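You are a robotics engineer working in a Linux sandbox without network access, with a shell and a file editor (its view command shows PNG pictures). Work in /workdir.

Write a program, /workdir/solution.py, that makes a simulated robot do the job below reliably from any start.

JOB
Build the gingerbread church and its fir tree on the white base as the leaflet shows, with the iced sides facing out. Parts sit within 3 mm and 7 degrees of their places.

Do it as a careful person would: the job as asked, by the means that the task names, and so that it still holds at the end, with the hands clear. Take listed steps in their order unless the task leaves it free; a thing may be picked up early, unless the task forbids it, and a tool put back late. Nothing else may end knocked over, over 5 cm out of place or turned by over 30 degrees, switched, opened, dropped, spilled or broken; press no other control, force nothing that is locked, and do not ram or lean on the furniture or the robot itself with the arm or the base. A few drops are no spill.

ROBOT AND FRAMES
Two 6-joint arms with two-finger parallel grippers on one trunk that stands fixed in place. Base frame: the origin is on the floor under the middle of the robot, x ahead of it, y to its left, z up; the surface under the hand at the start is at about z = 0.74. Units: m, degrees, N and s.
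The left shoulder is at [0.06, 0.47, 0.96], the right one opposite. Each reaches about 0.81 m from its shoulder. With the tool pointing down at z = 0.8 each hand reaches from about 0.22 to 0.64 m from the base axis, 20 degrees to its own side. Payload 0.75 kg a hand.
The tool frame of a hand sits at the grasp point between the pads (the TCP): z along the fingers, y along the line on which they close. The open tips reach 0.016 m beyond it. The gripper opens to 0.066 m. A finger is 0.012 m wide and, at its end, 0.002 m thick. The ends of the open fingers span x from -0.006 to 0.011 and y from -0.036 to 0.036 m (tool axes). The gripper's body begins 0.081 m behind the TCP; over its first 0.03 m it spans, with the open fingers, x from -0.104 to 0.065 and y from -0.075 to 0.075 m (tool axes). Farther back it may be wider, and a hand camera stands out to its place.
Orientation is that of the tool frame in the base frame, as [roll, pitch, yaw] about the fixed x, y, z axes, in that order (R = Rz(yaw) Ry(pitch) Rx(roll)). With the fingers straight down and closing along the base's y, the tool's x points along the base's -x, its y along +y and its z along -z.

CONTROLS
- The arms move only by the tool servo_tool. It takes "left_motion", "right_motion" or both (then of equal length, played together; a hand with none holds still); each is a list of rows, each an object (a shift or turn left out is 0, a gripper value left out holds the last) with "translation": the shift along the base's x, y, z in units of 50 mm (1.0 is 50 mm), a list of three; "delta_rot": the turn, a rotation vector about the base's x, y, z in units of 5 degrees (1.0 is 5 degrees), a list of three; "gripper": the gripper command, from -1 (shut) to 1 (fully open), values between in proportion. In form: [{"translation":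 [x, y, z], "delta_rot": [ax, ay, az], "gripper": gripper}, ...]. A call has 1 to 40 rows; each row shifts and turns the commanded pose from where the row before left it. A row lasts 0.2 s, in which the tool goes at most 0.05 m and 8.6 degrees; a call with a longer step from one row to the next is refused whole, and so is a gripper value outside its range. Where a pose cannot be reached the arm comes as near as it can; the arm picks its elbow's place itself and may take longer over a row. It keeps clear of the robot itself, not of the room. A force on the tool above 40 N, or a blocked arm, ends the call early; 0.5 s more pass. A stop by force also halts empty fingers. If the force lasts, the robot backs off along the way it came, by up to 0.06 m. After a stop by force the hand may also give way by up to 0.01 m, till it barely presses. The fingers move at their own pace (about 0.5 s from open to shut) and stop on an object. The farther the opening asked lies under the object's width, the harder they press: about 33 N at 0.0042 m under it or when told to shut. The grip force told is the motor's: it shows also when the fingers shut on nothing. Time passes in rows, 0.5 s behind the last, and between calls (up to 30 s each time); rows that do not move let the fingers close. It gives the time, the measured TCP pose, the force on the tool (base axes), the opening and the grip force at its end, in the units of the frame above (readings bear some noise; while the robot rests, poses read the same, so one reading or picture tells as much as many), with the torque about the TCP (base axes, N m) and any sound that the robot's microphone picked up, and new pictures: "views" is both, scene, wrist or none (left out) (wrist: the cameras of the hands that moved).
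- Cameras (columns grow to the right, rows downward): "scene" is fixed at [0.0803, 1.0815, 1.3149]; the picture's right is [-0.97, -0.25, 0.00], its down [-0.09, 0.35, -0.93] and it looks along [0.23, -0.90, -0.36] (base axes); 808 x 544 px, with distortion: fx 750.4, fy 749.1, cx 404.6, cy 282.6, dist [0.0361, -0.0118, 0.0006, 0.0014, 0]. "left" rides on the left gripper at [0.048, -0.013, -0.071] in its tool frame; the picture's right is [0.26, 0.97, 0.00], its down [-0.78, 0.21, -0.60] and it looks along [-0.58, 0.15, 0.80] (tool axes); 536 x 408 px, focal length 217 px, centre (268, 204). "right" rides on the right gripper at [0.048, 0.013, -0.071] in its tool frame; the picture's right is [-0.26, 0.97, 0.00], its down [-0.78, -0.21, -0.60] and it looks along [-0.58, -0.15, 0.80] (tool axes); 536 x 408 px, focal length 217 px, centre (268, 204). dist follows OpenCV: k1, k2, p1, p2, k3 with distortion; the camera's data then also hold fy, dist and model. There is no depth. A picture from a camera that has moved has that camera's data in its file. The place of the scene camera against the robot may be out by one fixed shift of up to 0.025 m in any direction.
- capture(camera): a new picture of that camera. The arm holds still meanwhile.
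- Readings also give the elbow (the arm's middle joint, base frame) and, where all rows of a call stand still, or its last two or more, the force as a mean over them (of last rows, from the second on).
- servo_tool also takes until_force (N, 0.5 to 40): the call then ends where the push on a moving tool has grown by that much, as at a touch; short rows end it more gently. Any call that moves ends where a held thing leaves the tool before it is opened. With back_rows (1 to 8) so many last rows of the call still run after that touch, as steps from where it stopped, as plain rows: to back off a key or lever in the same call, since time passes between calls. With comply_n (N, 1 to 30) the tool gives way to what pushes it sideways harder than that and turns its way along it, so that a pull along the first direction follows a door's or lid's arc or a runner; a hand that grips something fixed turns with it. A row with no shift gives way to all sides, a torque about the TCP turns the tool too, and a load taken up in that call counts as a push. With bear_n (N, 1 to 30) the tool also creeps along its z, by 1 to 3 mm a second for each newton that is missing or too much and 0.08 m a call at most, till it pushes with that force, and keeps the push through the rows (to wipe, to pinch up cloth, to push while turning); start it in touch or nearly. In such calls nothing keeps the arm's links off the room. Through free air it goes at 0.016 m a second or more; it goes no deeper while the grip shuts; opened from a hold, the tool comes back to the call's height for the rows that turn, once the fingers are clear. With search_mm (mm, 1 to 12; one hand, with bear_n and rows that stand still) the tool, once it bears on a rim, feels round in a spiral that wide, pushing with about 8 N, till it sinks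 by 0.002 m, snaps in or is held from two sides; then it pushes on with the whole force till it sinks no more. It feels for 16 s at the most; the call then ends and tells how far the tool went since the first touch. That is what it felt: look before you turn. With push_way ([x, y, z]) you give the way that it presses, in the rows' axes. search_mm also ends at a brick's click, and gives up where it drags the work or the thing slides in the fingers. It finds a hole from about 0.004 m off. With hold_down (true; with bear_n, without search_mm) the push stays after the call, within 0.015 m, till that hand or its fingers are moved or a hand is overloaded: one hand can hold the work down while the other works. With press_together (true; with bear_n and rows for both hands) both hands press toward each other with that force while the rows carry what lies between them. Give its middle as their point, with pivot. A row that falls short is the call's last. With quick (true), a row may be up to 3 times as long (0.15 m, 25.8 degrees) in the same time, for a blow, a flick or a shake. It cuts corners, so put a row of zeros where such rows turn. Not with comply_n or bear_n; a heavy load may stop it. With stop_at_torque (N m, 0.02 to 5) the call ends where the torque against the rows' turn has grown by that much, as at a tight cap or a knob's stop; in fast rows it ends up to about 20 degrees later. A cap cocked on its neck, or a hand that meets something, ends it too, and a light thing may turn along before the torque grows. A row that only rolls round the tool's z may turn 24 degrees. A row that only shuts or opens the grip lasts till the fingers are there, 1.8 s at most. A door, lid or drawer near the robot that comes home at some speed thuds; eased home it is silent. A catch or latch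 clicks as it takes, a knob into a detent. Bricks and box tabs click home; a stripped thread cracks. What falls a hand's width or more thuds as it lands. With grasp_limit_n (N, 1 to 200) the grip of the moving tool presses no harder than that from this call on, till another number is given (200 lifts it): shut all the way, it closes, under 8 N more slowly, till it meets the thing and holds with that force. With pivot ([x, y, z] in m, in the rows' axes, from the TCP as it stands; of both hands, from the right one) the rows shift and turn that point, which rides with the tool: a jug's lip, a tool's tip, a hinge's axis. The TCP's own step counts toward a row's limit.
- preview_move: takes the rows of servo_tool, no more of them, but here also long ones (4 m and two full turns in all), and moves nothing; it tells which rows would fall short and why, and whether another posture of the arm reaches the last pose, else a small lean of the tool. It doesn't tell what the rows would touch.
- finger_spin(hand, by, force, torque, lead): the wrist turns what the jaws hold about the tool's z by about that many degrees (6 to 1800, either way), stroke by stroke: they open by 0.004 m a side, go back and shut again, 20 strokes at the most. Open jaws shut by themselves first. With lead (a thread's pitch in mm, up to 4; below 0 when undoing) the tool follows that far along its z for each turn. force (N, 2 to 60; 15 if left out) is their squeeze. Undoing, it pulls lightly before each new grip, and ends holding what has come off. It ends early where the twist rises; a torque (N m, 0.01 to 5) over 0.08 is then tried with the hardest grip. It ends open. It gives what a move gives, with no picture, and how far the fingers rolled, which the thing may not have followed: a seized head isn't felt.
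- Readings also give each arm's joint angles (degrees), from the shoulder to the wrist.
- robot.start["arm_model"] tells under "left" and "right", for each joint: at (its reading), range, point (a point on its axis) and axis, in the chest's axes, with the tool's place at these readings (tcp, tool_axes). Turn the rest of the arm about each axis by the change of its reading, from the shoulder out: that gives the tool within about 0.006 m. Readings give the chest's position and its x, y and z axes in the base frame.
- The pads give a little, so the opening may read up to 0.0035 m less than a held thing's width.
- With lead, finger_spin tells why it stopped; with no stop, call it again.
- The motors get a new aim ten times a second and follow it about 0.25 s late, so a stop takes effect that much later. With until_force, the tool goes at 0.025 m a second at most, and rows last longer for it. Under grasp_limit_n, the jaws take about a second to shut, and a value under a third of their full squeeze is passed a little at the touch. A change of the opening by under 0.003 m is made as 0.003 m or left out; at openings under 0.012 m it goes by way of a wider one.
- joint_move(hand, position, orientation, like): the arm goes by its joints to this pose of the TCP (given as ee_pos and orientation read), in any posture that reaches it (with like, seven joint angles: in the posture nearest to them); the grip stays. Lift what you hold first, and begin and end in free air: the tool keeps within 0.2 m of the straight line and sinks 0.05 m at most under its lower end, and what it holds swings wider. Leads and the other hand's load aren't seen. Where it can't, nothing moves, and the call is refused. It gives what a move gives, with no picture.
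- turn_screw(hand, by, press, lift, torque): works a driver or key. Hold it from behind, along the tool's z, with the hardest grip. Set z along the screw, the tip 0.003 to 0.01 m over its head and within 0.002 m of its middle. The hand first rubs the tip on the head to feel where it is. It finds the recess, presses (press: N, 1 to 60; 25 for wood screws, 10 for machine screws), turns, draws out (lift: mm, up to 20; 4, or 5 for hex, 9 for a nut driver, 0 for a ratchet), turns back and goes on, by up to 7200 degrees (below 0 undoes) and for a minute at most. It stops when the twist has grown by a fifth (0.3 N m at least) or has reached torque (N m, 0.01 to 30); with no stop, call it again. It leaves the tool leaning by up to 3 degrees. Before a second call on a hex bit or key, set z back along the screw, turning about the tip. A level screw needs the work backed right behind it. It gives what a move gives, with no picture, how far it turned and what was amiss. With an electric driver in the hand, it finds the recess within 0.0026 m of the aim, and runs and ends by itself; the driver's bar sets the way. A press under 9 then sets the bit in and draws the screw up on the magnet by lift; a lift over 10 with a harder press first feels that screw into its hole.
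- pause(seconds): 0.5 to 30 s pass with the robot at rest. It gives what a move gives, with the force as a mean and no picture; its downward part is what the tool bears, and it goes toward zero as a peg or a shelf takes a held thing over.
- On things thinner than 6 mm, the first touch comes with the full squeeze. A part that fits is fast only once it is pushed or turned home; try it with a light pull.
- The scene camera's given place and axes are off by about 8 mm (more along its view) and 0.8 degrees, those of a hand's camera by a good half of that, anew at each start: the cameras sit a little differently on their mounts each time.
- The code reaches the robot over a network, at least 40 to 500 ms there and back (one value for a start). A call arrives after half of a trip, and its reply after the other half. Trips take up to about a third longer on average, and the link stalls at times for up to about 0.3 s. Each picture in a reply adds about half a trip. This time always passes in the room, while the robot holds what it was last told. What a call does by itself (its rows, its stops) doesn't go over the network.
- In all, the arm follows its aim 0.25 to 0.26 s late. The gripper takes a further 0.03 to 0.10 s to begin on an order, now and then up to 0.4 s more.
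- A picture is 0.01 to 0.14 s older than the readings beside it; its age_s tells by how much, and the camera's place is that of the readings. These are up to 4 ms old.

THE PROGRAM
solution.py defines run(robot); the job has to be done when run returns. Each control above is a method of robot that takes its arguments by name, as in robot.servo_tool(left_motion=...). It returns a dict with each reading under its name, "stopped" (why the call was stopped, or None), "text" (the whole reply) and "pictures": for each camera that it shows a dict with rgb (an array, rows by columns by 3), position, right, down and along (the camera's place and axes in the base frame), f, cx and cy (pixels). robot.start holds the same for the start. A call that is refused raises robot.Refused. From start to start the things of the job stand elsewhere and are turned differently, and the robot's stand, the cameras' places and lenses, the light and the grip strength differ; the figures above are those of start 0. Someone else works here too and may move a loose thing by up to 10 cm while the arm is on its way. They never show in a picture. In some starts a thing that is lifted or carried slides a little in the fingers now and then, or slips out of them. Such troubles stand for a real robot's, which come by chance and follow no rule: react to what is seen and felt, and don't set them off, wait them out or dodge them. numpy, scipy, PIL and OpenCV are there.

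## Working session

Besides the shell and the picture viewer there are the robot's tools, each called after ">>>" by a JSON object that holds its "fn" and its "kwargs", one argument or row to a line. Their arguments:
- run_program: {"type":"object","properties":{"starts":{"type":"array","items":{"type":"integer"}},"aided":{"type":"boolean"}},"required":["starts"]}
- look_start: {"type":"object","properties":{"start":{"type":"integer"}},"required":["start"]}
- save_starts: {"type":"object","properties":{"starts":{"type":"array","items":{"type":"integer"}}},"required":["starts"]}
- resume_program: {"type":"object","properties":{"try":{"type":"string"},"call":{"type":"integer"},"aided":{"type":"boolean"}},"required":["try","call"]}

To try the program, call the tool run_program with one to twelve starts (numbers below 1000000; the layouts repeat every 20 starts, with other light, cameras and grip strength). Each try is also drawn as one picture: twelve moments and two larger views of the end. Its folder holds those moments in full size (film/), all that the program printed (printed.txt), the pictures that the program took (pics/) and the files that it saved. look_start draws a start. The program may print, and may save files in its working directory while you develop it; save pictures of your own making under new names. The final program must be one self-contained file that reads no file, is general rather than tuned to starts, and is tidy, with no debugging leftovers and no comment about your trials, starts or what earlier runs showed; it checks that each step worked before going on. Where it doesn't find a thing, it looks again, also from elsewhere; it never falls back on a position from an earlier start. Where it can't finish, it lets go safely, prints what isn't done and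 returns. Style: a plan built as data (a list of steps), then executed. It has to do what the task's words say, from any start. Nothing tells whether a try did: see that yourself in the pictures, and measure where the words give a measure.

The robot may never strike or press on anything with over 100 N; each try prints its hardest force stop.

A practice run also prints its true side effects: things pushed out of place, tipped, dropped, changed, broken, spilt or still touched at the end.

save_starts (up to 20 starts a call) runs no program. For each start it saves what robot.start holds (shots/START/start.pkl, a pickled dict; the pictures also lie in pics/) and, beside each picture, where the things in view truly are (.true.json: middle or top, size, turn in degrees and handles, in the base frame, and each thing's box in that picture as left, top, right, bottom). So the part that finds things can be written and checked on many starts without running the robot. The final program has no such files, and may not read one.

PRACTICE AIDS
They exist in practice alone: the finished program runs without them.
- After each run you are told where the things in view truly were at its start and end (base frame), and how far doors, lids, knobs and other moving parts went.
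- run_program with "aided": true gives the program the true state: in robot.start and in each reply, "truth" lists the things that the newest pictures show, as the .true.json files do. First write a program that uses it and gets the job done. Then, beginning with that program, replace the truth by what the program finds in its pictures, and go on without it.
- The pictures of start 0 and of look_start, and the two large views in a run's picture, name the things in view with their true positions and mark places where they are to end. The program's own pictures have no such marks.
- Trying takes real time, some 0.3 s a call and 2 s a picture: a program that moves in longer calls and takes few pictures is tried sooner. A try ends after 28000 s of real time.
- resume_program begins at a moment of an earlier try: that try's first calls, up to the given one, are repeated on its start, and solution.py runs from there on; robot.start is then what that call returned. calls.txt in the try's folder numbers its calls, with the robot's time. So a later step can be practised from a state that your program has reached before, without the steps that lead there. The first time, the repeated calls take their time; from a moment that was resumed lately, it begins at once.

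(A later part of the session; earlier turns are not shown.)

```bash
cd /workdir && cat src/i_plan.py
```

```text
from h_arm import *  # DEV

# ---------------------------------------------------------------- finding free ways and good grips

ROOM = 22.0  # kept around everything on the way
STAND_OFF = 40.0  # from here the open hand goes straight to its grip
LIFT = 28.0  # a part is drawn straight up this far
TALLEST = 130.0  # a part that is not yet found may reach this high anywhere
ROBOT_FRONT = 182.0
ROBOT_STAND = at(ROBOT_FRONT - 200, 0, 632), (200, 1000, 200)


def box_balls(shape, frame):
    """Small balls along the edges of a shape's boxes."""
    points = []
    for middle, half in shape.boxes:
        grid = np.array(list(product(*[np.linspace(-1, 1, int(h / 9) + 2) if h > 5 else [0.0] for h in half])))
        points.append(middle + grid[np.abs(grid).max(1) == 1] * (half - 3))
    points = apply(frame, np.vstack(points))
    return np.c_[points, np.full(len(points), 4.5)]


def loaded_balls(arm, opening=None):
    """Balls for a hand and what it holds."""
    load = [box_balls(arm.held.shape, arm.held.local)] if arm.held else []
    return np.vstack([hand_balls(opening or arm.opening), *load])


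def arm_balls(arm, q, balls):
    """Middles and radii of the given balls of the hand and of balls along the forearm."""
    tool, points, _ = arm.linkage(q)
    forearm = points[:, 2:3] + np.linspace(0, 1, 7)[:, None] * (points[:, 3:4] - points[:, 2:3])
    return np.concatenate([apply(tool, balls[:, :3]), forearm], 1), np.r_[balls[:, 3], np.full(7, 38.0)]


class Obstacles:
    """The things and the robot's stand as boxes, a slope for the leaflet behind them, and the other arm."""

    def __init__(self, arm, without=(), other_at=None):
        self.arm, other = arm, arm.other
        self.boxes = [(thing.pose @ pose(middle), half) for thing in arm.world.things
                      if thing is not arm.held and thing not in without for middle, half in thing.shape.boxes]
        mat = arm.world.things[0].pose
        back = max([450] + [frame[0, 3] + np.abs(frame[0, :3]) @ half for frame, half in self.boxes[1:]])
        self.boxes.append((mat @ pose((back + 30, 0, 0), ry(-50 * DEG)) @ pose((200, 0, -100)), (200, 1000, 100)))
        self.boxes.append(ROBOT_STAND)
        if arm.world.missing:
            self.boxes.append((mat, (1000, 1000, TALLEST)))
        q = other.q[None] if other_at is None else other.joints_for(np.array(other_at))
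        middles, radii = arm_balls(other, q, hand_balls(other.opening))
        self.other = np.vstack(middles), np.tile(radii, len(q))

    def from_other(self, q, balls):
        """For each set of joint angles, how far the arm is from the other one (up to 40 mm)."""
        (middles, radii), (others, sizes) = arm_balls(self.arm, q, balls), self.other
        least = np.full(len(q), 40.0)
        near = (others.max(0) + 120 > middles.min(1)) & (others.min(0) - 120 < middles.max(1))
        for k in np.nonzero(near.all(1))[0]:
            least[k] = min(least[k], (cdist(middles[k], others) - radii[:, None] - sizes).min() - 10)
        return least

    def gaps(self, q, balls):
        """For each set of joint angles, how far the arm is from the nearest obstacle (up to 40 mm)."""
        middles, radii = arm_balls(self.arm, q, balls)
        least = self.from_other(q, balls)
        low, high = (middles - radii[:, None]).min(1) - 40, (middles + radii[:, None]).max(1) + 40
        for frame, half in self.boxes:
            reach = np.abs(frame[:3, :3]) @ half
            near = ((frame[:3, 3] + reach > low) & (frame[:3, 3] - reach < high)).all(1)
            if near.any():
                out = np.abs(apply(inv(frame), middles[near])) - half
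                apart = np.linalg.norm(np.maximum(out, 0), axis=-1) + np.minimum(out.max(-1), 0)
                least[near] = np.minimum(least[near], (apart - radii).min(1))
        return least

    def hidden(self, eyes, points):
        """For each place of a camera, the share of the points that it cannot see."""
        rays = eyes[:, None] - points
        rays /= np.linalg.norm(rays, axis=-1, keepdims=True)
        samples = (points + np.arange(10, 140, 7)[:, None, None, None] * rays).reshape(-1, 3)
        blocked = KDTree(self.other[0]).query(samples, distance_upper_bound=12)[0] < 12
        for frame, half in self.boxes:
            if norm(frame[:3, 3] - points.mean(0)) < 170 and max(half) < 200:
                blocked |= (np.abs(apply(inv(frame), samples)) < half).all(1)
        return blocked.reshape(-1, *rays.shape[:2]).any(0).mean(1)


def route(arm, goal, opening=None):
    """A path of joint angles to the goal that keeps the arm and its load clear of everything."""
    balls, obstacles, chance = loaded_balls(arm, opening), Obstacles(arm), np.random.default_rng(0)
    end_gaps = obstacles.gaps(np.array([arm.wanted, goal]), balls) - 1.5
    rise_and_fold = np.array([[0, -1, 0, 0, 1, 0], [0, -1, 1.6, 0, -0.6, 0]]) * DEG
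    paths = [[arm.wanted, goal]]
    for size in np.linspace(3, 45, 500):
        shares = np.abs(chance.normal(0, 0.12, (2, 1))) * [[1], [-1]] + [[0], [1]]
        vias = arm.wanted + shares * (goal - arm.wanted) + chance.uniform(0, size, (2, 2)) @ rise_and_fold
        vias = np.clip(vias + chance.normal(0, 0.12 * size * DEG, (2, 6)), LOWEST + 4 * DEG, HIGHEST - 4 * DEG)
        paths.append([arm.wanted, *vias, goal])
    best = (-np.inf, None)
    for path in paths:
        for shift, turn in ((60, 30), (12, 6)):
            q = between(path, shift, turn)
            tips = chain(arm.hand, np.vstack([arm.wanted, goal, q]))[0][:, :3, 3]
            needed = np.minimum(ROOM, (end_gaps + 0.25 * cdist(tips[2:], tips[:2])).min(1))
            spare = (obstacles.gaps(q, balls) - needed).min()
            if spare <= best[0]:
                break
        else:
            best = (spare, path[1:])
            if spare >= 0:
                break
    if best[0] < -8:
        raise Trouble(f"there is no free way for the {arm.hand} arm")
    return best[1]


def make_room(arm, q):
    """Parks the other arm if it is empty and in the way of these joint angles."""
    if not arm.other.held and Obstacles(arm).from_other(q, hand_balls(WIDEST)).min() < (40 if arm.held else 25):
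        park(arm.other)


def travel(arm, tool, opening=None, look=None):
    """Goes to a pose by a free way."""
    goal = arm.joints_for(tool)
    make_room(arm, between([arm.wanted, goal], 40, 20))
    arm.move(route(arm, goal, opening), opening, look)


def parking(arm):
    return pose(shoulder(arm.hand) + (190, 0, 80), DOWN)


def park(arm):
    if norm(gap(parking(arm), arm.pose)[:3]) > 40:
        arm.move(route(arm, arm.joints_for(parking(arm))))


def backed(tool, by=STAND_OFF):
    return tool @ pose((0, 0, -by))


def viewpoint(arm, points, towards, distance, other_at=None):
    """A free tool pose whose camera sees the points, as nearly as it can from one of the given directions."""
    lens, middle, towards = arm.view.lens, points.mean(0), np.array(towards, float)
    ray = lens.rays((lens.width / 2, 0.25 * lens.height))
    onto_ray = orthonormal([(1, 0, 0), np.cross(ray, (1, 0, 0)) / norm(ray), ray / norm(ray)]).T
    turns = rz(np.arange(0, 360, 20) * DEG)
    axes = (turns[:, None] @ ry(np.pi + np.arange(5, 96, 13) * DEG)).reshape(-1, 1, 3, 3)
    cameras = np.vstack([pose(middle - axes[..., 2] * (distance + farther), axes @ turns @ onto_ray)
                         for farther in (0, 35, 75, 125, 190)])
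    q = arm.joints_for(cameras @ inv(arm.camera.local))
    effort = np.where(leeway(q) > 5, 0.3 * np.abs(q - arm.q).max(-1) + 0.3 * cameras[..., 2, 1], np.inf)
    rolls = np.arange(len(q)), effort.argmin(1)
    cameras, q, costs = np.r_[[arm.camera.pose], cameras[rolls]], np.r_[[arm.q], q[rolls]], np.r_[-0.25, effort[rolls]]
    pixels = lens.project(apply(inv(arm.camera.pose), points))
    u, v = np.clip(pixels, 0, (lens.width - 1, lens.height - 1)).astype(int).T
    costs[0] += 6 * np.mean(~shrunk(hand_mask(lens, arm.camera.local, arm.opening) == 0, 22)[v, u])
    sights = cameras[:, :3, 3] - middle
    costs += np.abs(np.linalg.norm(sights, axis=1) - distance) / 70
    costs += np.sqrt(8 * cdist(sights, towards, "cosine").min(1))
    some = np.argsort(costs)[:min(200, np.isfinite(costs).sum())]
    obstacles = Obstacles(arm, [arm.other.held], other_at)
    some = some[obstacles.gaps(q[some], hand_balls(WIDEST)) > 28]
    if not len(some):
        return None
    return arm.tool_at(q[some[np.argmin(costs[some] + 4 * obstacles.hidden(cameras[some, :3, 3], points))]])


# tool: its pose in the part's frame; bite: how far under the width the fingers close; force: the least squeeze wanted
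Grip = namedtuple("Grip", "tool width opening bite force flat cost")
FIRM, LIGHT = (3.1, 20.0), (1.35, 3.0)  # bite and force for a plate


def grips_at(spots, yaws, tilts, width, opening, squeeze, flat=True):
    """Grips on spots (x, y, z, cost) of a part, closing along its y turned by a yaw, leaning sideways."""
    return [Grip(pose(spot[:3], rz(yaw * DEG) @ ry(tilt * DEG) @ DOWN) @ pose(-PAD), width, opening, *squeeze, flat,
                 spot[3] + (tilt / 45) ** 2) for spot, yaw, tilt in product(spots, yaws, tilts)]


def plate_grips(*spots, tilts=range(-80, 81, 10), squeeze=FIRM):
    spots = {(x * sign, 0, z, cost) for x, z, cost in spots for sign in (-1, 1)}
    return grips_at(sorted(spots), (0, 180), tilts, 8.0, 26.0, squeeze)


def low_grips(*spots, squeeze=FIRM):
    """Grips on a plate from below and from the sides, which leave its top free."""
    grips = plate_grips(*[(x, z, 0) for x, z in spots], tilts=range(90, 271, 18), squeeze=squeeze)
    return [grip._replace(cost=1) for grip in grips if apply(grip.tool, PAD)[0] * grip.tool[0, 2] < 10]


def edge_grips(x, z, across, width, squeeze=(5.5, 12.0)):
    """Grips from edge to edge of a plate that lies on its face, closing at an angle to its height."""
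    turns = [ry((across + half) * DEG) @ rx(side * DEG) for half, side in product((0, 180), (-90, 90))]
    spots, opening = [(0, 0, 3.5, 0), (0, 0, 5, 1.5)], min(width + 16, WIDEST)
    level = grips_at(spots, [0], range(-45, 46, 15), width, opening, squeeze)
    return [grip._replace(tool=pose((x, 0, z), turn) @ grip.tool, flat=False) for turn, grip in product(turns, level)]


FALLEN_GRIPS = {
    GABLE: low_grips((0, 16), (30, 28)) + edge_grips(0, 3.5, 90, 56),
    LONG_WALL: low_grips((0, 16), (42, 26)) + edge_grips(-49, 41, 0, 58) + edge_grips(49, 41, 0, 58),
    NARROW_WALL: low_grips((0, 18), (0, 50)) + edge_grips(0, 30, 90, 42) + edge_grips(0, 90, 90, 42),
    WIDE_WALL: low_grips((0, 18), (10, 50)) + edge_grips(0, 30, 90, 54) + edge_grips(0, 90, 90, 54),
    TREE_FOOT: low_grips((0, 10)) + edge_grips(0, 3.5, 90, 30),
    SPIRE_FOOT: low_grips((0, 10)) + edge_grips(0, 9, 90, 50),
    TREE_TOP: low_grips((13, 8), squeeze=LIGHT) + edge_grips(0, 22, 90, 47, (2.5, 4.0)),
    SPIRE_TOP: low_grips((13, 9)) + edge_grips(0, 2, 90, 50),
}
GRIPS = {
    GABLE: plate_grips((0, 78, 0), (20, 68, 0.6)),
    LONG_WALL: plate_grips((0, 52, 0), (10, 55, 0.5), (25, 55, 1.2), (44, 55, 2.5)),
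    NARROW_WALL: plate_grips((0, 108, 0), (10, 116, 0.5), (8, 88, 0.4)),
    WIDE_WALL: plate_grips((0, 108, 0), (0, 117, 0.2), (7, 118, 0.4), (15, 116, 0.7), (14, 88, 0.7)),
    TREE_FOOT: plate_grips((0, 26, 0), (12, 40, 0.8)),
    SPIRE_FOOT: plate_grips((0, 23, 0), (10.5, 44, 0.8)),
    TREE_TOP: plate_grips((0, 55, 0), (0, 34, 0.5), squeeze=LIGHT),
    SPIRE_TOP: plate_grips((0, 64, 0), (0, 40, 0.5)),
    ROOF: grips_at([(0, 0, 17.5, 0)], range(0, 360, 15), range(-50, 51, 10), 20.0, 44.0, (4.3, 17.0), flat=False),
    STICK: grips_at([(0, 0, 3, 0), (-20, 0, 3, 0.7), (20, 0, 3, 0.7)], (0, 180), range(-50, 51, 10), 10.2, 28.0,
                    (1.75, 3.5)),
    LID: grips_at([(0, 0, 12, 0)], (90, 270), range(-60, 61, 10), 58.0, WIDEST, (5.5, 16.0)),
}


def strain(arm, part, tools, openings):
    """How ill each row of tool poses suits the arm: infinite if out of reach or not free."""
    q, obstacles = arm.joints_for(tools), Obstacles(arm, [part], other_at=[parking(arm.other)])
    spare, costs = leeway(q).min(1), np.full(len(q), np.inf)
    smooth = np.abs(np.diff(q, axis=1)).max((1, 2)) < 70 * DEG
    for opening in set(openings):
        fit = (spare > 0) & smooth & np.equal(openings, opening)
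        if fit.any():
            gaps = obstacles.gaps(q[fit].reshape(-1, 6), hand_balls(opening)).reshape(fit.sum(), -1).min(1)
            costs[fit] = np.where(gaps > 0.5, 3 * np.exp(-spare[fit] / 8) + 3 * np.exp(-np.abs(gaps) / 4), np.inf)
    return costs


def mistrust(arm, grips):
    """A cost for each grip that is like those with which the arm has failed."""
    return np.array([sum(1.5 * np.exp(-(norm(rotvec(grip.tool[:3, :3].T @ bad.tool[:3, :3])) / 0.4) ** 2)
                         for bad in arm.failed) for grip in grips])


def slackened(grip):
    """The opening that lets go of a part."""
    return min(WIDEST, grip.width + 10)


def taking_costs(arm, part, places, grips):
    """The costs of taking the part, in a row for each place and a column for each grip."""
    tools = (np.array(places)[:, None] @ np.array([grip.tool for grip in grips])).reshape(-1, 4, 4)
    tools = np.stack([backed(tools), tools, shifted(tools, UP * LIFT)], 1)
    return strain(arm, part, tools, [grip.opening for grip in grips] * len(places)).reshape(len(places), len(grips))


def placing_costs(arm, part, ways, grips):
    """For each grip, the cost of the best of the ways into the place, and which that is."""
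    tools = ways[:, None] @ np.array([grip.tool for grip in grips])[:, None]
    tools = np.concatenate([tools, backed(tools[:, :, -1:], 30)], 2)
    costs = np.array([strain(arm, part, some, [slackened(grip) for grip in grips]) for some in tools])
    return costs.min(0) + [grip.cost for grip in grips] + mistrust(arm, grips), costs.argmin(0)


def lies(shape):
    """The poses in which a shape rests on a level surface without a stand."""
    if not shape.stand:
        return [np.eye(4)]
    turns = (0,) if shape is STICK else (-90, 90) if shape.sided else (-90,)
    return [pose(UP * shape.size[1] / 2, rx(turn * DEG)) @ pose(-shape.middle) for turn in turns]


def free_places(part, lie=np.eye(4), most=300):
    """Poses on the mat, among the other things, at which the part would touch nothing."""
    mat, *others = part.world.things
    taken = np.vstack([box_balls(thing.shape, thing.pose)[:, :2] for thing in others if thing is not part])
    tries = np.random.default_rng(0).uniform([*taken.min(0), 0], [*taken.max(0), 360], (6000, 3))
    places = mat.pose @ [at(x, y, 0, yaw) for x, y, yaw in tries[Delaunay(taken).find_simplex(tries[:, :2]) >= 0]] @ lie
    outlines = apply(places, box_balls(part.shape, np.eye(4))[:, :3])[..., :2]
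    room = np.minimum(KDTree(taken).query(outlines)[0], outlines[..., 0] - ROBOT_FRONT).min(1)
    return places[room >= min(ROOM, room.max())][:most]


def resting_places(part):
    if not part.stand:
        return free_places(part)
    return part.stand.pose @ [at(0, 0, part.shape.raised, yaw) for yaw in (0, 180)]


# An arm with the grips that it could use and what each would cost.
Choice = namedtuple("Choice", "arm grips costs")
# One arm takes the part and either goes one of the ways with it or leaves it to a taker, in the air or at rest.
Transfer = namedtuple("Transfer", "cost part arm grip way meeting taker second in_air", defaults=[None] * 8)
RELAY_COST, DETOUR_COST = 2.5, 8.0


def hands_apart(first, second):
    """Whether two hands can hold a part at once with these grips."""
    if norm(apply(first.tool, PAD) - apply(second.tool, PAD)) < 14 or first.tool[:3, 2] @ second.tool[:3, 2] > 0.6:
        return False
    balls = [hand_balls(grip.opening) for grip in (first, second)]
    middles = [apply(grip.tool, own[:, :3]) for grip, own in zip((first, second), balls)]
    return (cdist(*middles) - 1.15 * (balls[0][:, 3:] + balls[1][:, 3])).min() > 5


def meeting_in_air(part, arm, first, taker, second):
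    """The cost and the pose at which one hand best passes the part to the other."""
    a, b = first.tool[:3, 2], second.tool[:3, :3] @ rx(DEG) @ UP
    side, up = (b - a) * SIDE[arm.hand] / norm(b - a), -(a + b) / norm(a + b)
    yaw, roll, pitch = np.array(list(product(range(-40, 41, 20), range(-30, 31, 15), range(-60, 1, 20)))).T * DEG
    turns = rz(yaw) @ ry(pitch) @ rx(roll) @ np.array([np.cross(side, up), side, up])
    height = arm.world.things[0].pose[2, 3] + 235 + 0.5 * max(0, part.shape.size[2] - 80)
    places = np.vstack([pose((x, y, height), turns) for x, y in product((220, 300), (-70, 0, 70))])
    places = places @ pose(-apply(second.tool, PAD))
    holds = (arm, first), (taker, second)
    q = [hand.joints_for(np.stack([places @ grip.tool, backed(places @ grip.tool)], 1)) for hand, grip in holds]
    costs = sum(3 * np.exp(-leeway(own).min(1) / 12) for own in q) + 0.3 * (1 - places[:, 2, 2])
    some = np.argsort(costs)[:8]
    costs = costs[some] + sum(taking_costs(hand, part, places[some], [grip])[:, 0] for hand, grip in holds)
    return costs.min(), places[some[costs.argmin()]]


def relay_in_air(part, giver, taker):
    """The best way to pass a part from hand to hand."""
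    best, costs, tried = Transfer(np.inf), RELAY_COST + giver.costs[:, None] + taker.costs, 0
    for i, j in zip(*np.unravel_index(np.argsort(costs, None), costs.shape)):
        first, second = giver.grips[i], taker.grips[j]
        if costs[i, j] >= best.cost or tried > 12:
            break
        if hands_apart(first, second):
            tried += 1
            cost, meeting = meeting_in_air(part, giver.arm, first, taker.arm, second)
            if costs[i, j] + cost < best.cost:
                best = Transfer(costs[i, j] + cost, part, giver.arm, first, None, meeting, taker.arm, second, True)
    return best


def relay_at_rest(part, giver, taker):
    """The best way to put a part down and take it anew."""
    places, costs, grips = resting_places(part), RELAY_COST, []
    for choice in (giver, taker):
        some = np.argsort(choice.costs)[:3000 // len(places)]
        table = choice.costs[some] + taking_costs(choice.arm, part, places, [choice.grips[k] for k in some])
        costs = costs + table.min(1)
        grips.append([choice.grips[k] for k in some[table.argmin(1)]])
    k = costs.argmin()
    return Transfer(costs[k], part, giver.arm, grips[0][k], None, places[k], taker.arm, grips[1][k], False)


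def go_between(arm, shape, taker):
    """The grips with which an arm could hold a plate for the taker, who can place it."""
    grips, order = GRIPS[shape] + FALLEN_GRIPS[shape], np.argsort(taker.costs)[:40]
    costs = [next((taker.costs[k] for k in order if hands_apart(grip, taker.grips[k])), np.inf) for grip in grips]
    return Choice(arm, grips, DETOUR_COST + np.add(costs, [grip.cost + 4 * (not grip.flat) for grip in grips]))


def present_grip(arm):
    return arm.grip._replace(tool=inv(arm.held.local))


def best_transfer(arms, parts, ways):
    """The cheapest way to bring one of the parts to its place, directly or by changes of grip."""
    options, givers, shape = [Transfer(np.inf)], [], parts[0].shape

    def best():
        return min(options, key=lambda option: option.cost)

    def add_relays(takers):
        for taker, (part, giver) in product(takers, sorted(givers, key=lambda entry: entry[1].costs.min())):
            by_hand = taker.arm is not giver.arm and shape in FALLEN_GRIPS
            for relay in [relay_in_air] * by_hand + [relay_at_rest]:
                if RELAY_COST + giver.costs.min() + taker.costs.min() + 0.5 < best().cost:
                    options.append(relay(part, giver, taker))

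    holding = [(arm.held, arm) for arm in arms if arm.held]
    for part, arm in holding or product(parts, arms):
        if holding:
            grips, taking = [present_grip(arm)], np.zeros(1)
        else:
            grips = GRIPS[shape] + (FALLEN_GRIPS.get(shape, []) if part.pose[2, 2] < 0.8 else [])
            taking = taking_costs(arm, part, [part.pose], grips)[0] + mistrust(arm, grips)
        placing, way = placing_costs(arm, part, ways, grips)
        k = np.argmin(taking + placing)
        options.append(Transfer(taking[k] + placing[k], part, arm, grips[k], way[k]))
        givers.append((part, Choice(arm, grips, taking + [0.4 * min(grip.cost, 4) for grip in grips])))
    placers = [Choice(arm, GRIPS[shape], placing_costs(arm, parts[0], ways, GRIPS[shape])[0]) for arm in arms]
    add_relays(placers)
    if best().cost > RELAY_COST + DETOUR_COST and shape in FALLEN_GRIPS:
        add_relays([go_between(placer.arm.other, shape, placer) for placer in placers])
    if best().cost == np.inf:
        raise Lost(parts[0], "cannot be brought to its place by either arm")
    return best()
```

```bash
cd /workdir && cp -r src /tmp/src_023 && cat dev/ed.py && cat src/j_find.py
```

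```text
def sub(f,*pairs):
    f='/workdir/'+f; s=open(f).read()
    for a,b in zip(pairs[::2],pairs[1::2]):
        assert s.count(a)==1,(f,a,s.count(a)); s=s.replace(a,b)
    open(f,'w').write(s)
def cut(f,a,b,new):
    f='/workdir/'+f; s=open(f).read(); assert s.count(a)==1,(f,a,s.count(a)); i=s.index(a); j=len(s) if b is None else s.index(b,i+1)
    open(f,'w').write(s[:i]+new+s[j:])
from i_plan import *  # DEV

# ---------------------------------------------------------------- finding the things
# Pictures are laid over each other as a map of what is unexplained; each patch is then tried for what it is.

SURE, PLENTY = 0.55, 400  # a thing counts as found by this share of its edge points, or by this surplus of them
CELL = 2.5
GROUND = np.dstack(np.meshgrid(np.arange(150, 800, CELL), np.arange(-800, 800, CELL)))
LEVEL, ASKEW = spread((6, 6, 0.2), (0.2, 0.2, 10)), spread(6, 10)  # doubts about a pose, in the room's axes

Shot = namedtuple("Shot", "arm q view")
Guess = namedtuple("Guess", "thing place stand doubt")
Sighting = namedtuple("Sighting", "merit share guess camera")


def camera_of(shot):
    return shot.arm.tool_at(shot.q) @ shot.arm.camera.local


def novelty(shot, known):
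    """For each pixel: -1 where it shows the mat or the base, 0 for a hand or a known thing, and 1 elsewhere."""
    view, cast = shot.view, np.zeros(2)
    hues = hue(cv2.GaussianBlur(view.rgb.astype(np.float32), (5, 5), 0))

    def shows(colour):
        return np.linalg.norm(hues - cast - hue(np.array(colour)), axis=2) < 0.18

    for _ in range(3):
        cast = np.median(np.vstack([cast, hues[shows(TEAL) & ~view.hidden] - hue(np.array(TEAL))]), 0)
    owner = Drawing(view.lens, camera_of(shot), bodies(known), 1).owner
    on_base = np.isin(owner, [k for k, thing in enumerate(known) if thing.shape is BASE])
    return np.where(shows(TEAL) | shows(WHITE) & on_base, -1, (owner <= 0) | on_base) * ~view.hidden


def cover_map(shots, known):
    """The novelty of the ground as seen from above, a little over the mat."""
    votes = np.zeros(GROUND.shape, np.float32)
    points = np.dstack([GROUND, np.full(GROUND.shape[:2], known[0].pose[2, 3] + TAB)])
    for shot in shots:
        near, image = apply(inv(camera_of(shot)), points), novelty(shot, known).astype(np.float32)
        pixels = shot.view.lens.project(near).astype(np.float32)
        laid = cv2.remap(np.dstack([image, abs(image)]), pixels, None, cv2.INTER_LINEAR)
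        votes += laid * (300 / np.linalg.norm(near, axis=2, keepdims=True)) ** 4
    return votes[..., 0] / (votes[..., 1] + 0.02)


def footprint(shape, place, origin, size):
    """The cells of a map with this origin and size that the lower part of a shape covers."""
    cells = np.zeros(size, np.uint8)
    corners = apply(place, shape.boxes[:, :1] + shape.boxes[:, 1:] * list(product((-1, 1), repeat=3)))
    for box in corners[corners[..., 2].min(1) < corners[..., 2].min() + 20]:
        cv2.fillConvexPoly(cells, cv2.convexHull(np.rint((box[:, :2] - origin) / CELL).astype(np.int32)), 1)
    return cells


def likeness(cover, shape):
    """For each cell, how well the shape's footprint fits there (up to 2), and at which yaw."""
    half, yaws, scores = int(norm(shape.size) / 2 / CELL) + 10, np.arange(0, 180, 6), []
    for yaw in yaws:
        inside = np.max([footprint(own, at(0, 0, 0, yaw), -half * CELL, (2 * half + 1,) * 2)
                         for own in (shape, shape.stand) if own], 0)
        around = cv2.dilate(inside, np.ones((9, 9), np.uint8)) - inside
        kernel = inside / inside.sum() - around / around.sum()
        scores.append(cv2.filter2D(cover, -1, kernel, borderType=cv2.BORDER_CONSTANT))
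    return np.max(scores, 0), yaws[np.argmax(scores, 0)]


def set_out(guess, scale=1.0):
    """Enters a thing, with its stand, as found on the mat."""
    thing, world = guess.thing, guess.thing.world
    lowest, mat = thing, world.things[0]
    thing.put(mat, guess.place, spread(0.05, 0.05))
    if guess.stand:
        if thing.stand:
            world.things.remove(thing.stand)
        local = inv(mat.pose) @ guess.place @ at(0, 0, -thing.shape.raised)
        lowest = thing.stand = world.add(guess.stand, mat, local, spread(0.05, 0.05))
        thing.put(lowest, guess.place, spread((0.4, 0.3, 0.1), (0.7, 0.1, 0.5)))
    lowest.unsettle(guess.doubt * scale, lowest.level())
    world.things.append(thing)
    world.missing.remove(thing)


def clashes(shape, place, things):
    """Whether a shape at this place would lie largely inside one of the things."""
    points = box_balls(shape, place)[:, :3]
    outside = (np.abs(apply(inv(thing.pose), points)[:, None] - thing.shape.boxes[:, 0]) - thing.shape.boxes[:, 1]
               for thing in things if thing.shape in GRIPS)
    return any(np.mean(own.max(2).min(1) < 0) > 0.4 for own in outside)


def sighting(guess, shots, known, play):
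    """Tries a guess on the pictures that would show most of it, with this play in the cameras' poses."""
    trial, shape = World(), guess.thing.shape
    for thing in known:
        if thing.shape in (MAT, BASE) or norm(gap(thing.pose, guess.place)[:2]) < 140:
            trial.add(thing.shape, None, thing.pose, spread(0.2, 0.02))
    count = len(trial.things)
    trial.missing.append(Thing(trial, shape, None, guess.place, spread(1, 1)))
    set_out(guess._replace(thing=trial.missing[0]))

    def shown(shot):
        owner = Drawing(shot.view.lens.scaled(0.25), camera_of(shot), bodies(trial.things), 1).owner
        return (owner >= count) & (cv2.resize(shot.view.hidden.astype(np.uint8), owner.shape[::-1]) == 0)

    found, due, camera = 0.0, 40.0, None
    for shot in sorted(shots, key=lambda shot: -shown(shot).sum())[:3]:
        if shown(shot).sum() > 20:
            camera = Frame(trial, None, camera_of(shot), play)
            view = shot.view.cropped(4 * np.argwhere(shown(shot)), 48)
            trial.fit(view, camera, WIDE if shape is not BASE else WIDER[:2] + WIDER)
            found += sum(thing.match * thing.edges for thing in trial.things[count:])
            due += sum(thing.edges for thing in trial.things[count:])
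    place = trial.things[count].pose @ at(0, 0, shape.raised if guess.stand else 0)
    if shape is STICK:
        place = place @ pose(rotation=rx(-np.arctan2(place[2, 1], place[2, 2])))
    found *= not clashes(shape, place, known)
    return Sighting(found - 0.35 * due, found / due, guess._replace(place=place), camera and camera.pose)


def traces(thing, shot):
    """A picture's palette for a lost thing, and the lines of sight (spot on the mat, slant) that show its colour."""
    palette, (mat, *others) = Palette(shot.view, camera_of(shot), thing, 90), thing.world.things
    rays = palette.lens.rays(np.indices(palette.new.shape[::-1]).T) @ palette.camera[:3, :3].T
    rays /= np.minimum(rays[..., 2:], -0.01)
    spots = palette.camera[:3, 3] + rays * (mat.pose[2, 3] - palette.camera[2, 3])
    known = np.array([other.pose[:3, 3] for other in others])
    palette.new &= ((spots > known.min(0) - 100) & (spots < known.max(0) + (30, 100, 100))).all(2)
    return palette, np.dstack([spots, rays])[shrunk(palette.new & palette.plain, 1)]


def tumbled(thing, shots):
    """Yields poses, at any slant, that lay a lost thing over unexplained patches of its colours; the best first."""
    chance, middle, floor = np.random.default_rng(0), thing.shape.middle, thing.world.things[0].pose[2, 3]
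    corners = box_balls(thing.shape, pose(-middle))[::3, :3]
    palettes, lines = zip(*sorted((traces(thing, shot) for shot in shots), key=lambda clue: -len(clue[1]))[:5])
    if not len(lines[0]):
        return
    spots, rays = np.split(chance.choice(np.vstack(lines), 6000), 2, 1)
    turns = Rotation.from_quat(chance.normal(size=(6000, 4))).as_matrix()
    turns[::2] = rz(chance.uniform(0, 2 * np.pi, 3000)) @ chance.choice(lies(thing.shape), 3000)[:, :3, :3]
    heights = chance.exponential(12, 6000) - (turns[:, 2] @ corners.T).min(1)
    broods = pose(spots + rays * heights[:, None], turns)[:, None]
    for size in np.geomspace(1, 0.08, 12):
        places = np.vstack(broods)
        scores = sum(palette.worth(places @ pose(-middle)) for palette in palettes)
        scores = np.where(apply(places, corners)[..., 2].min(1) > floor - 4, scores, -1).reshape(len(broods), -1)
        places = broods[np.arange(len(broods)), scores.argmax(1)][np.argsort(-scores.max(1))[:int(20 + 80 * size)]]
        steps = size * spread(12, 20) * chance.normal(size=(36, 6)) * (chance.random((36, 6)) < 0.6)
        broods = places[:, None] @ [*twist(steps), *pose(rotation=[np.eye(3), rx(np.pi), ry(np.pi), rz(np.pi)])]
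    while len(places):
        yield places[0] @ pose(-middle)
        apart = np.linalg.norm(places[:, :3, 2:] - places[0, :3, 2:], axis=1)
        places = places[(apart > (0.3, 12)).any(1)]


def best_sighting(guesses, *evidence):
    """The best of the guesses, after trying it also turned about and, if it has strayed, turned over."""
    seen = max((sighting(guess, *evidence) for guess in guesses), key=lambda option: option.merit)
    guess, middle = seen.guess, seen.guess.thing.shape.middle
    turns = [rz(np.pi)] + [rx(np.pi), ry(np.pi)] * (guess.doubt is ASKEW)
    places = guess.place @ pose(middle, turns) @ pose(-middle)
    others = [sighting(guess._replace(place=place), *evidence) for place in places]
    note("seen", guess.thing.name, guess.place[:3, 3], guess.place[2, :3], *[(int(s.merit), s.share) for s in (seen, *others)])  # DEV
    return max(seen, *others, key=lambda option: option.merit)


def sightings(sought, shots, play):
    """Yields what best explains each place worth a look, the likeliest first; sought may shrink meanwhile."""
    world = sought[0].world
    known = [thing for thing in world.things if thing not in sought]
    for thing in [thing for thing in sought if thing.haunts]:
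        guesses = [Guess(thing, place, None, LEVEL) for place in thing.haunts]
        guesses += [Guess(thing, place, None, ASKEW) for place in islice(tumbled(thing, shots), 3)]
        yield best_sighting(guesses, shots, known, play)
    cover, settled = cover_map(shots, known), np.zeros(GROUND.shape[:2], np.uint8)
    maps = {shape: likeness(cover, shape) for shape in {thing.shape for thing in sought}}
    while sought:
        for thing in set(world.things) - set(known) - set(sought):
            settled |= footprint(thing.shape, thing.pose, GROUND[0, 0], cover.shape)
        wanted = {thing.shape: thing for thing in sought}
        best = np.max([maps[shape][0] for shape in wanted], 0) * (1 - settled)
        if best.max() < 0.55:
            return
        patch = np.linalg.norm(GROUND - GROUND.reshape(-1, 2)[best.argmax()], axis=2) < 20
        settled, guesses = settled | patch, []
        for shape, thing in wanted.items():
            scores, yaws = (layer[patch] for layer in maps[shape])
            place = known[0].pose @ at(*GROUND[patch][scores.argmax()], shape.raised, yaws[scores.argmax()])
            turns = (0, 90) if shape is LID else (0, 180) if shape.sided else (0,)
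            if scores.max() > 0.75 * best.max():
                guesses += [Guess(thing, place @ at(0, 0, 0, turn), shape.stand, LEVEL) for turn in turns]
        yield best_sighting(guesses, shots, known, play)


def glance(arm, spot, toward, distance):
    """Takes a picture of a spot on the mat from a given side, if the arm can."""
    tool = viewpoint(arm, apply(arm.world.things[0].pose, [(*spot, 20)]), [toward], distance, [parking(arm.other)])
    if tool is None:
        return []
    travel(arm, tool, WIDEST, look=True)
    return [Shot(arm, arm.q, arm.view)]


def sight_base(arm, base):
    """Looks for the base with one hand's camera; its known shape tells how far that arm is out."""
    world, side = arm.world, SIDE[arm.hand]
    for spot in (None, (450, 0), (400, 120 * side), (520, 60 * side), (400, 350 * side), (300, 0), (450, -150 * side)):
        unfitted = world.state()
        shots = glance(arm, spot, (-0.3, 0.3 * side, 1), 330) if spot else [Shot(arm, arm.q, arm.view)]
        world.restore(unfitted)
        for seen in islice(sightings([base], shots, spread(10, 4)), 3 * len(shots)):
            if seen.share > 0.7:
                if base in world.missing:
                    set_out(seen.guess._replace(doubt=spread((60, 60, 0.1), (0, 0, 15))))
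                for doubt in (spread(15, 3), spread(4, 1)):
                    world.pin(base, arm.camera, *[inv(seen.camera) @ seen.guess.place] * 2, doubt)
                arm.study()
                return shots
    raise Trouble(f"the {arm.hand} hand's camera does not find the base")


def stations(shots, known):
    """Spots spread evenly over the mat as far as these pictures show it."""
    bare = cv2.erode((cover_map(shots, known) < -0.3).astype(np.uint8), np.ones((7, 7), np.uint8))
    low, high = np.percentile(GROUND[bare > 0], (0.5, 99.5), axis=0)
    xs, ys = (np.linspace(a, b, 2 * int((b - a) / 230) + 3)[1::2] for a, b in zip(low, high))
    return [(x, y) for k, y in enumerate(ys) for x in xs[::(-1) ** k]]


def search(arms, spots):
    """Looks at these spots, from one side after another, until nothing is missing."""
    world, shots = arms[0].world, []
    for x, y, distance in ((-0.45, 0.1, 240), (0.1, 0.6, 220), (-0.9, -0.3, 220)):
        if not (world.missing and spots):
            break
        for spot in spots:
            arm = max(arms, key=lambda arm: SIDE[arm.hand] * spot[1])
            shots += glance(arm, spot, (x, y * SIDE[arm.hand], 1), distance)
        for seen in islice(sightings(world.missing, shots, spread(3, 0.6)), 8 * len(shots)):
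            if seen.share > SURE or seen.merit > PLENTY:
                set_out(seen.guess, 0.35)
        for arm, q, view in shots[-len(spots):]:
            now, arm.q = arm.q, q
            world.explain(view, arm)
            arm.q = now
    return shots


def take_stock(arms, shapes):
    """Finds the base and one part for each of the shapes."""
    world = arms[0].world
    mat = world.add(MAT, None, at(0, 0, 748), spread((0.01, 0.01, 4), 0.02))
    world.missing += [Thing(world, shape, mat, np.eye(4), spread(1, 1)) for shape in (BASE, *shapes)]
    base, shots = world.missing[0], []
    for arm in arms:
        seat = seat_of_camera(arm.hand, arm.view.lens, arm.view.rgb, arm.opening)
        arm.camera.put(arm, arm.pose @ seat, spread(1, 0.4))
        arm.look()
    for arm in arms:
        shots += sight_base(arm, base)
    base.placed = True
    for _ in range(2):
        world.spots = stations(shots, world.things)
        shots += search(arms, world.spots)
```

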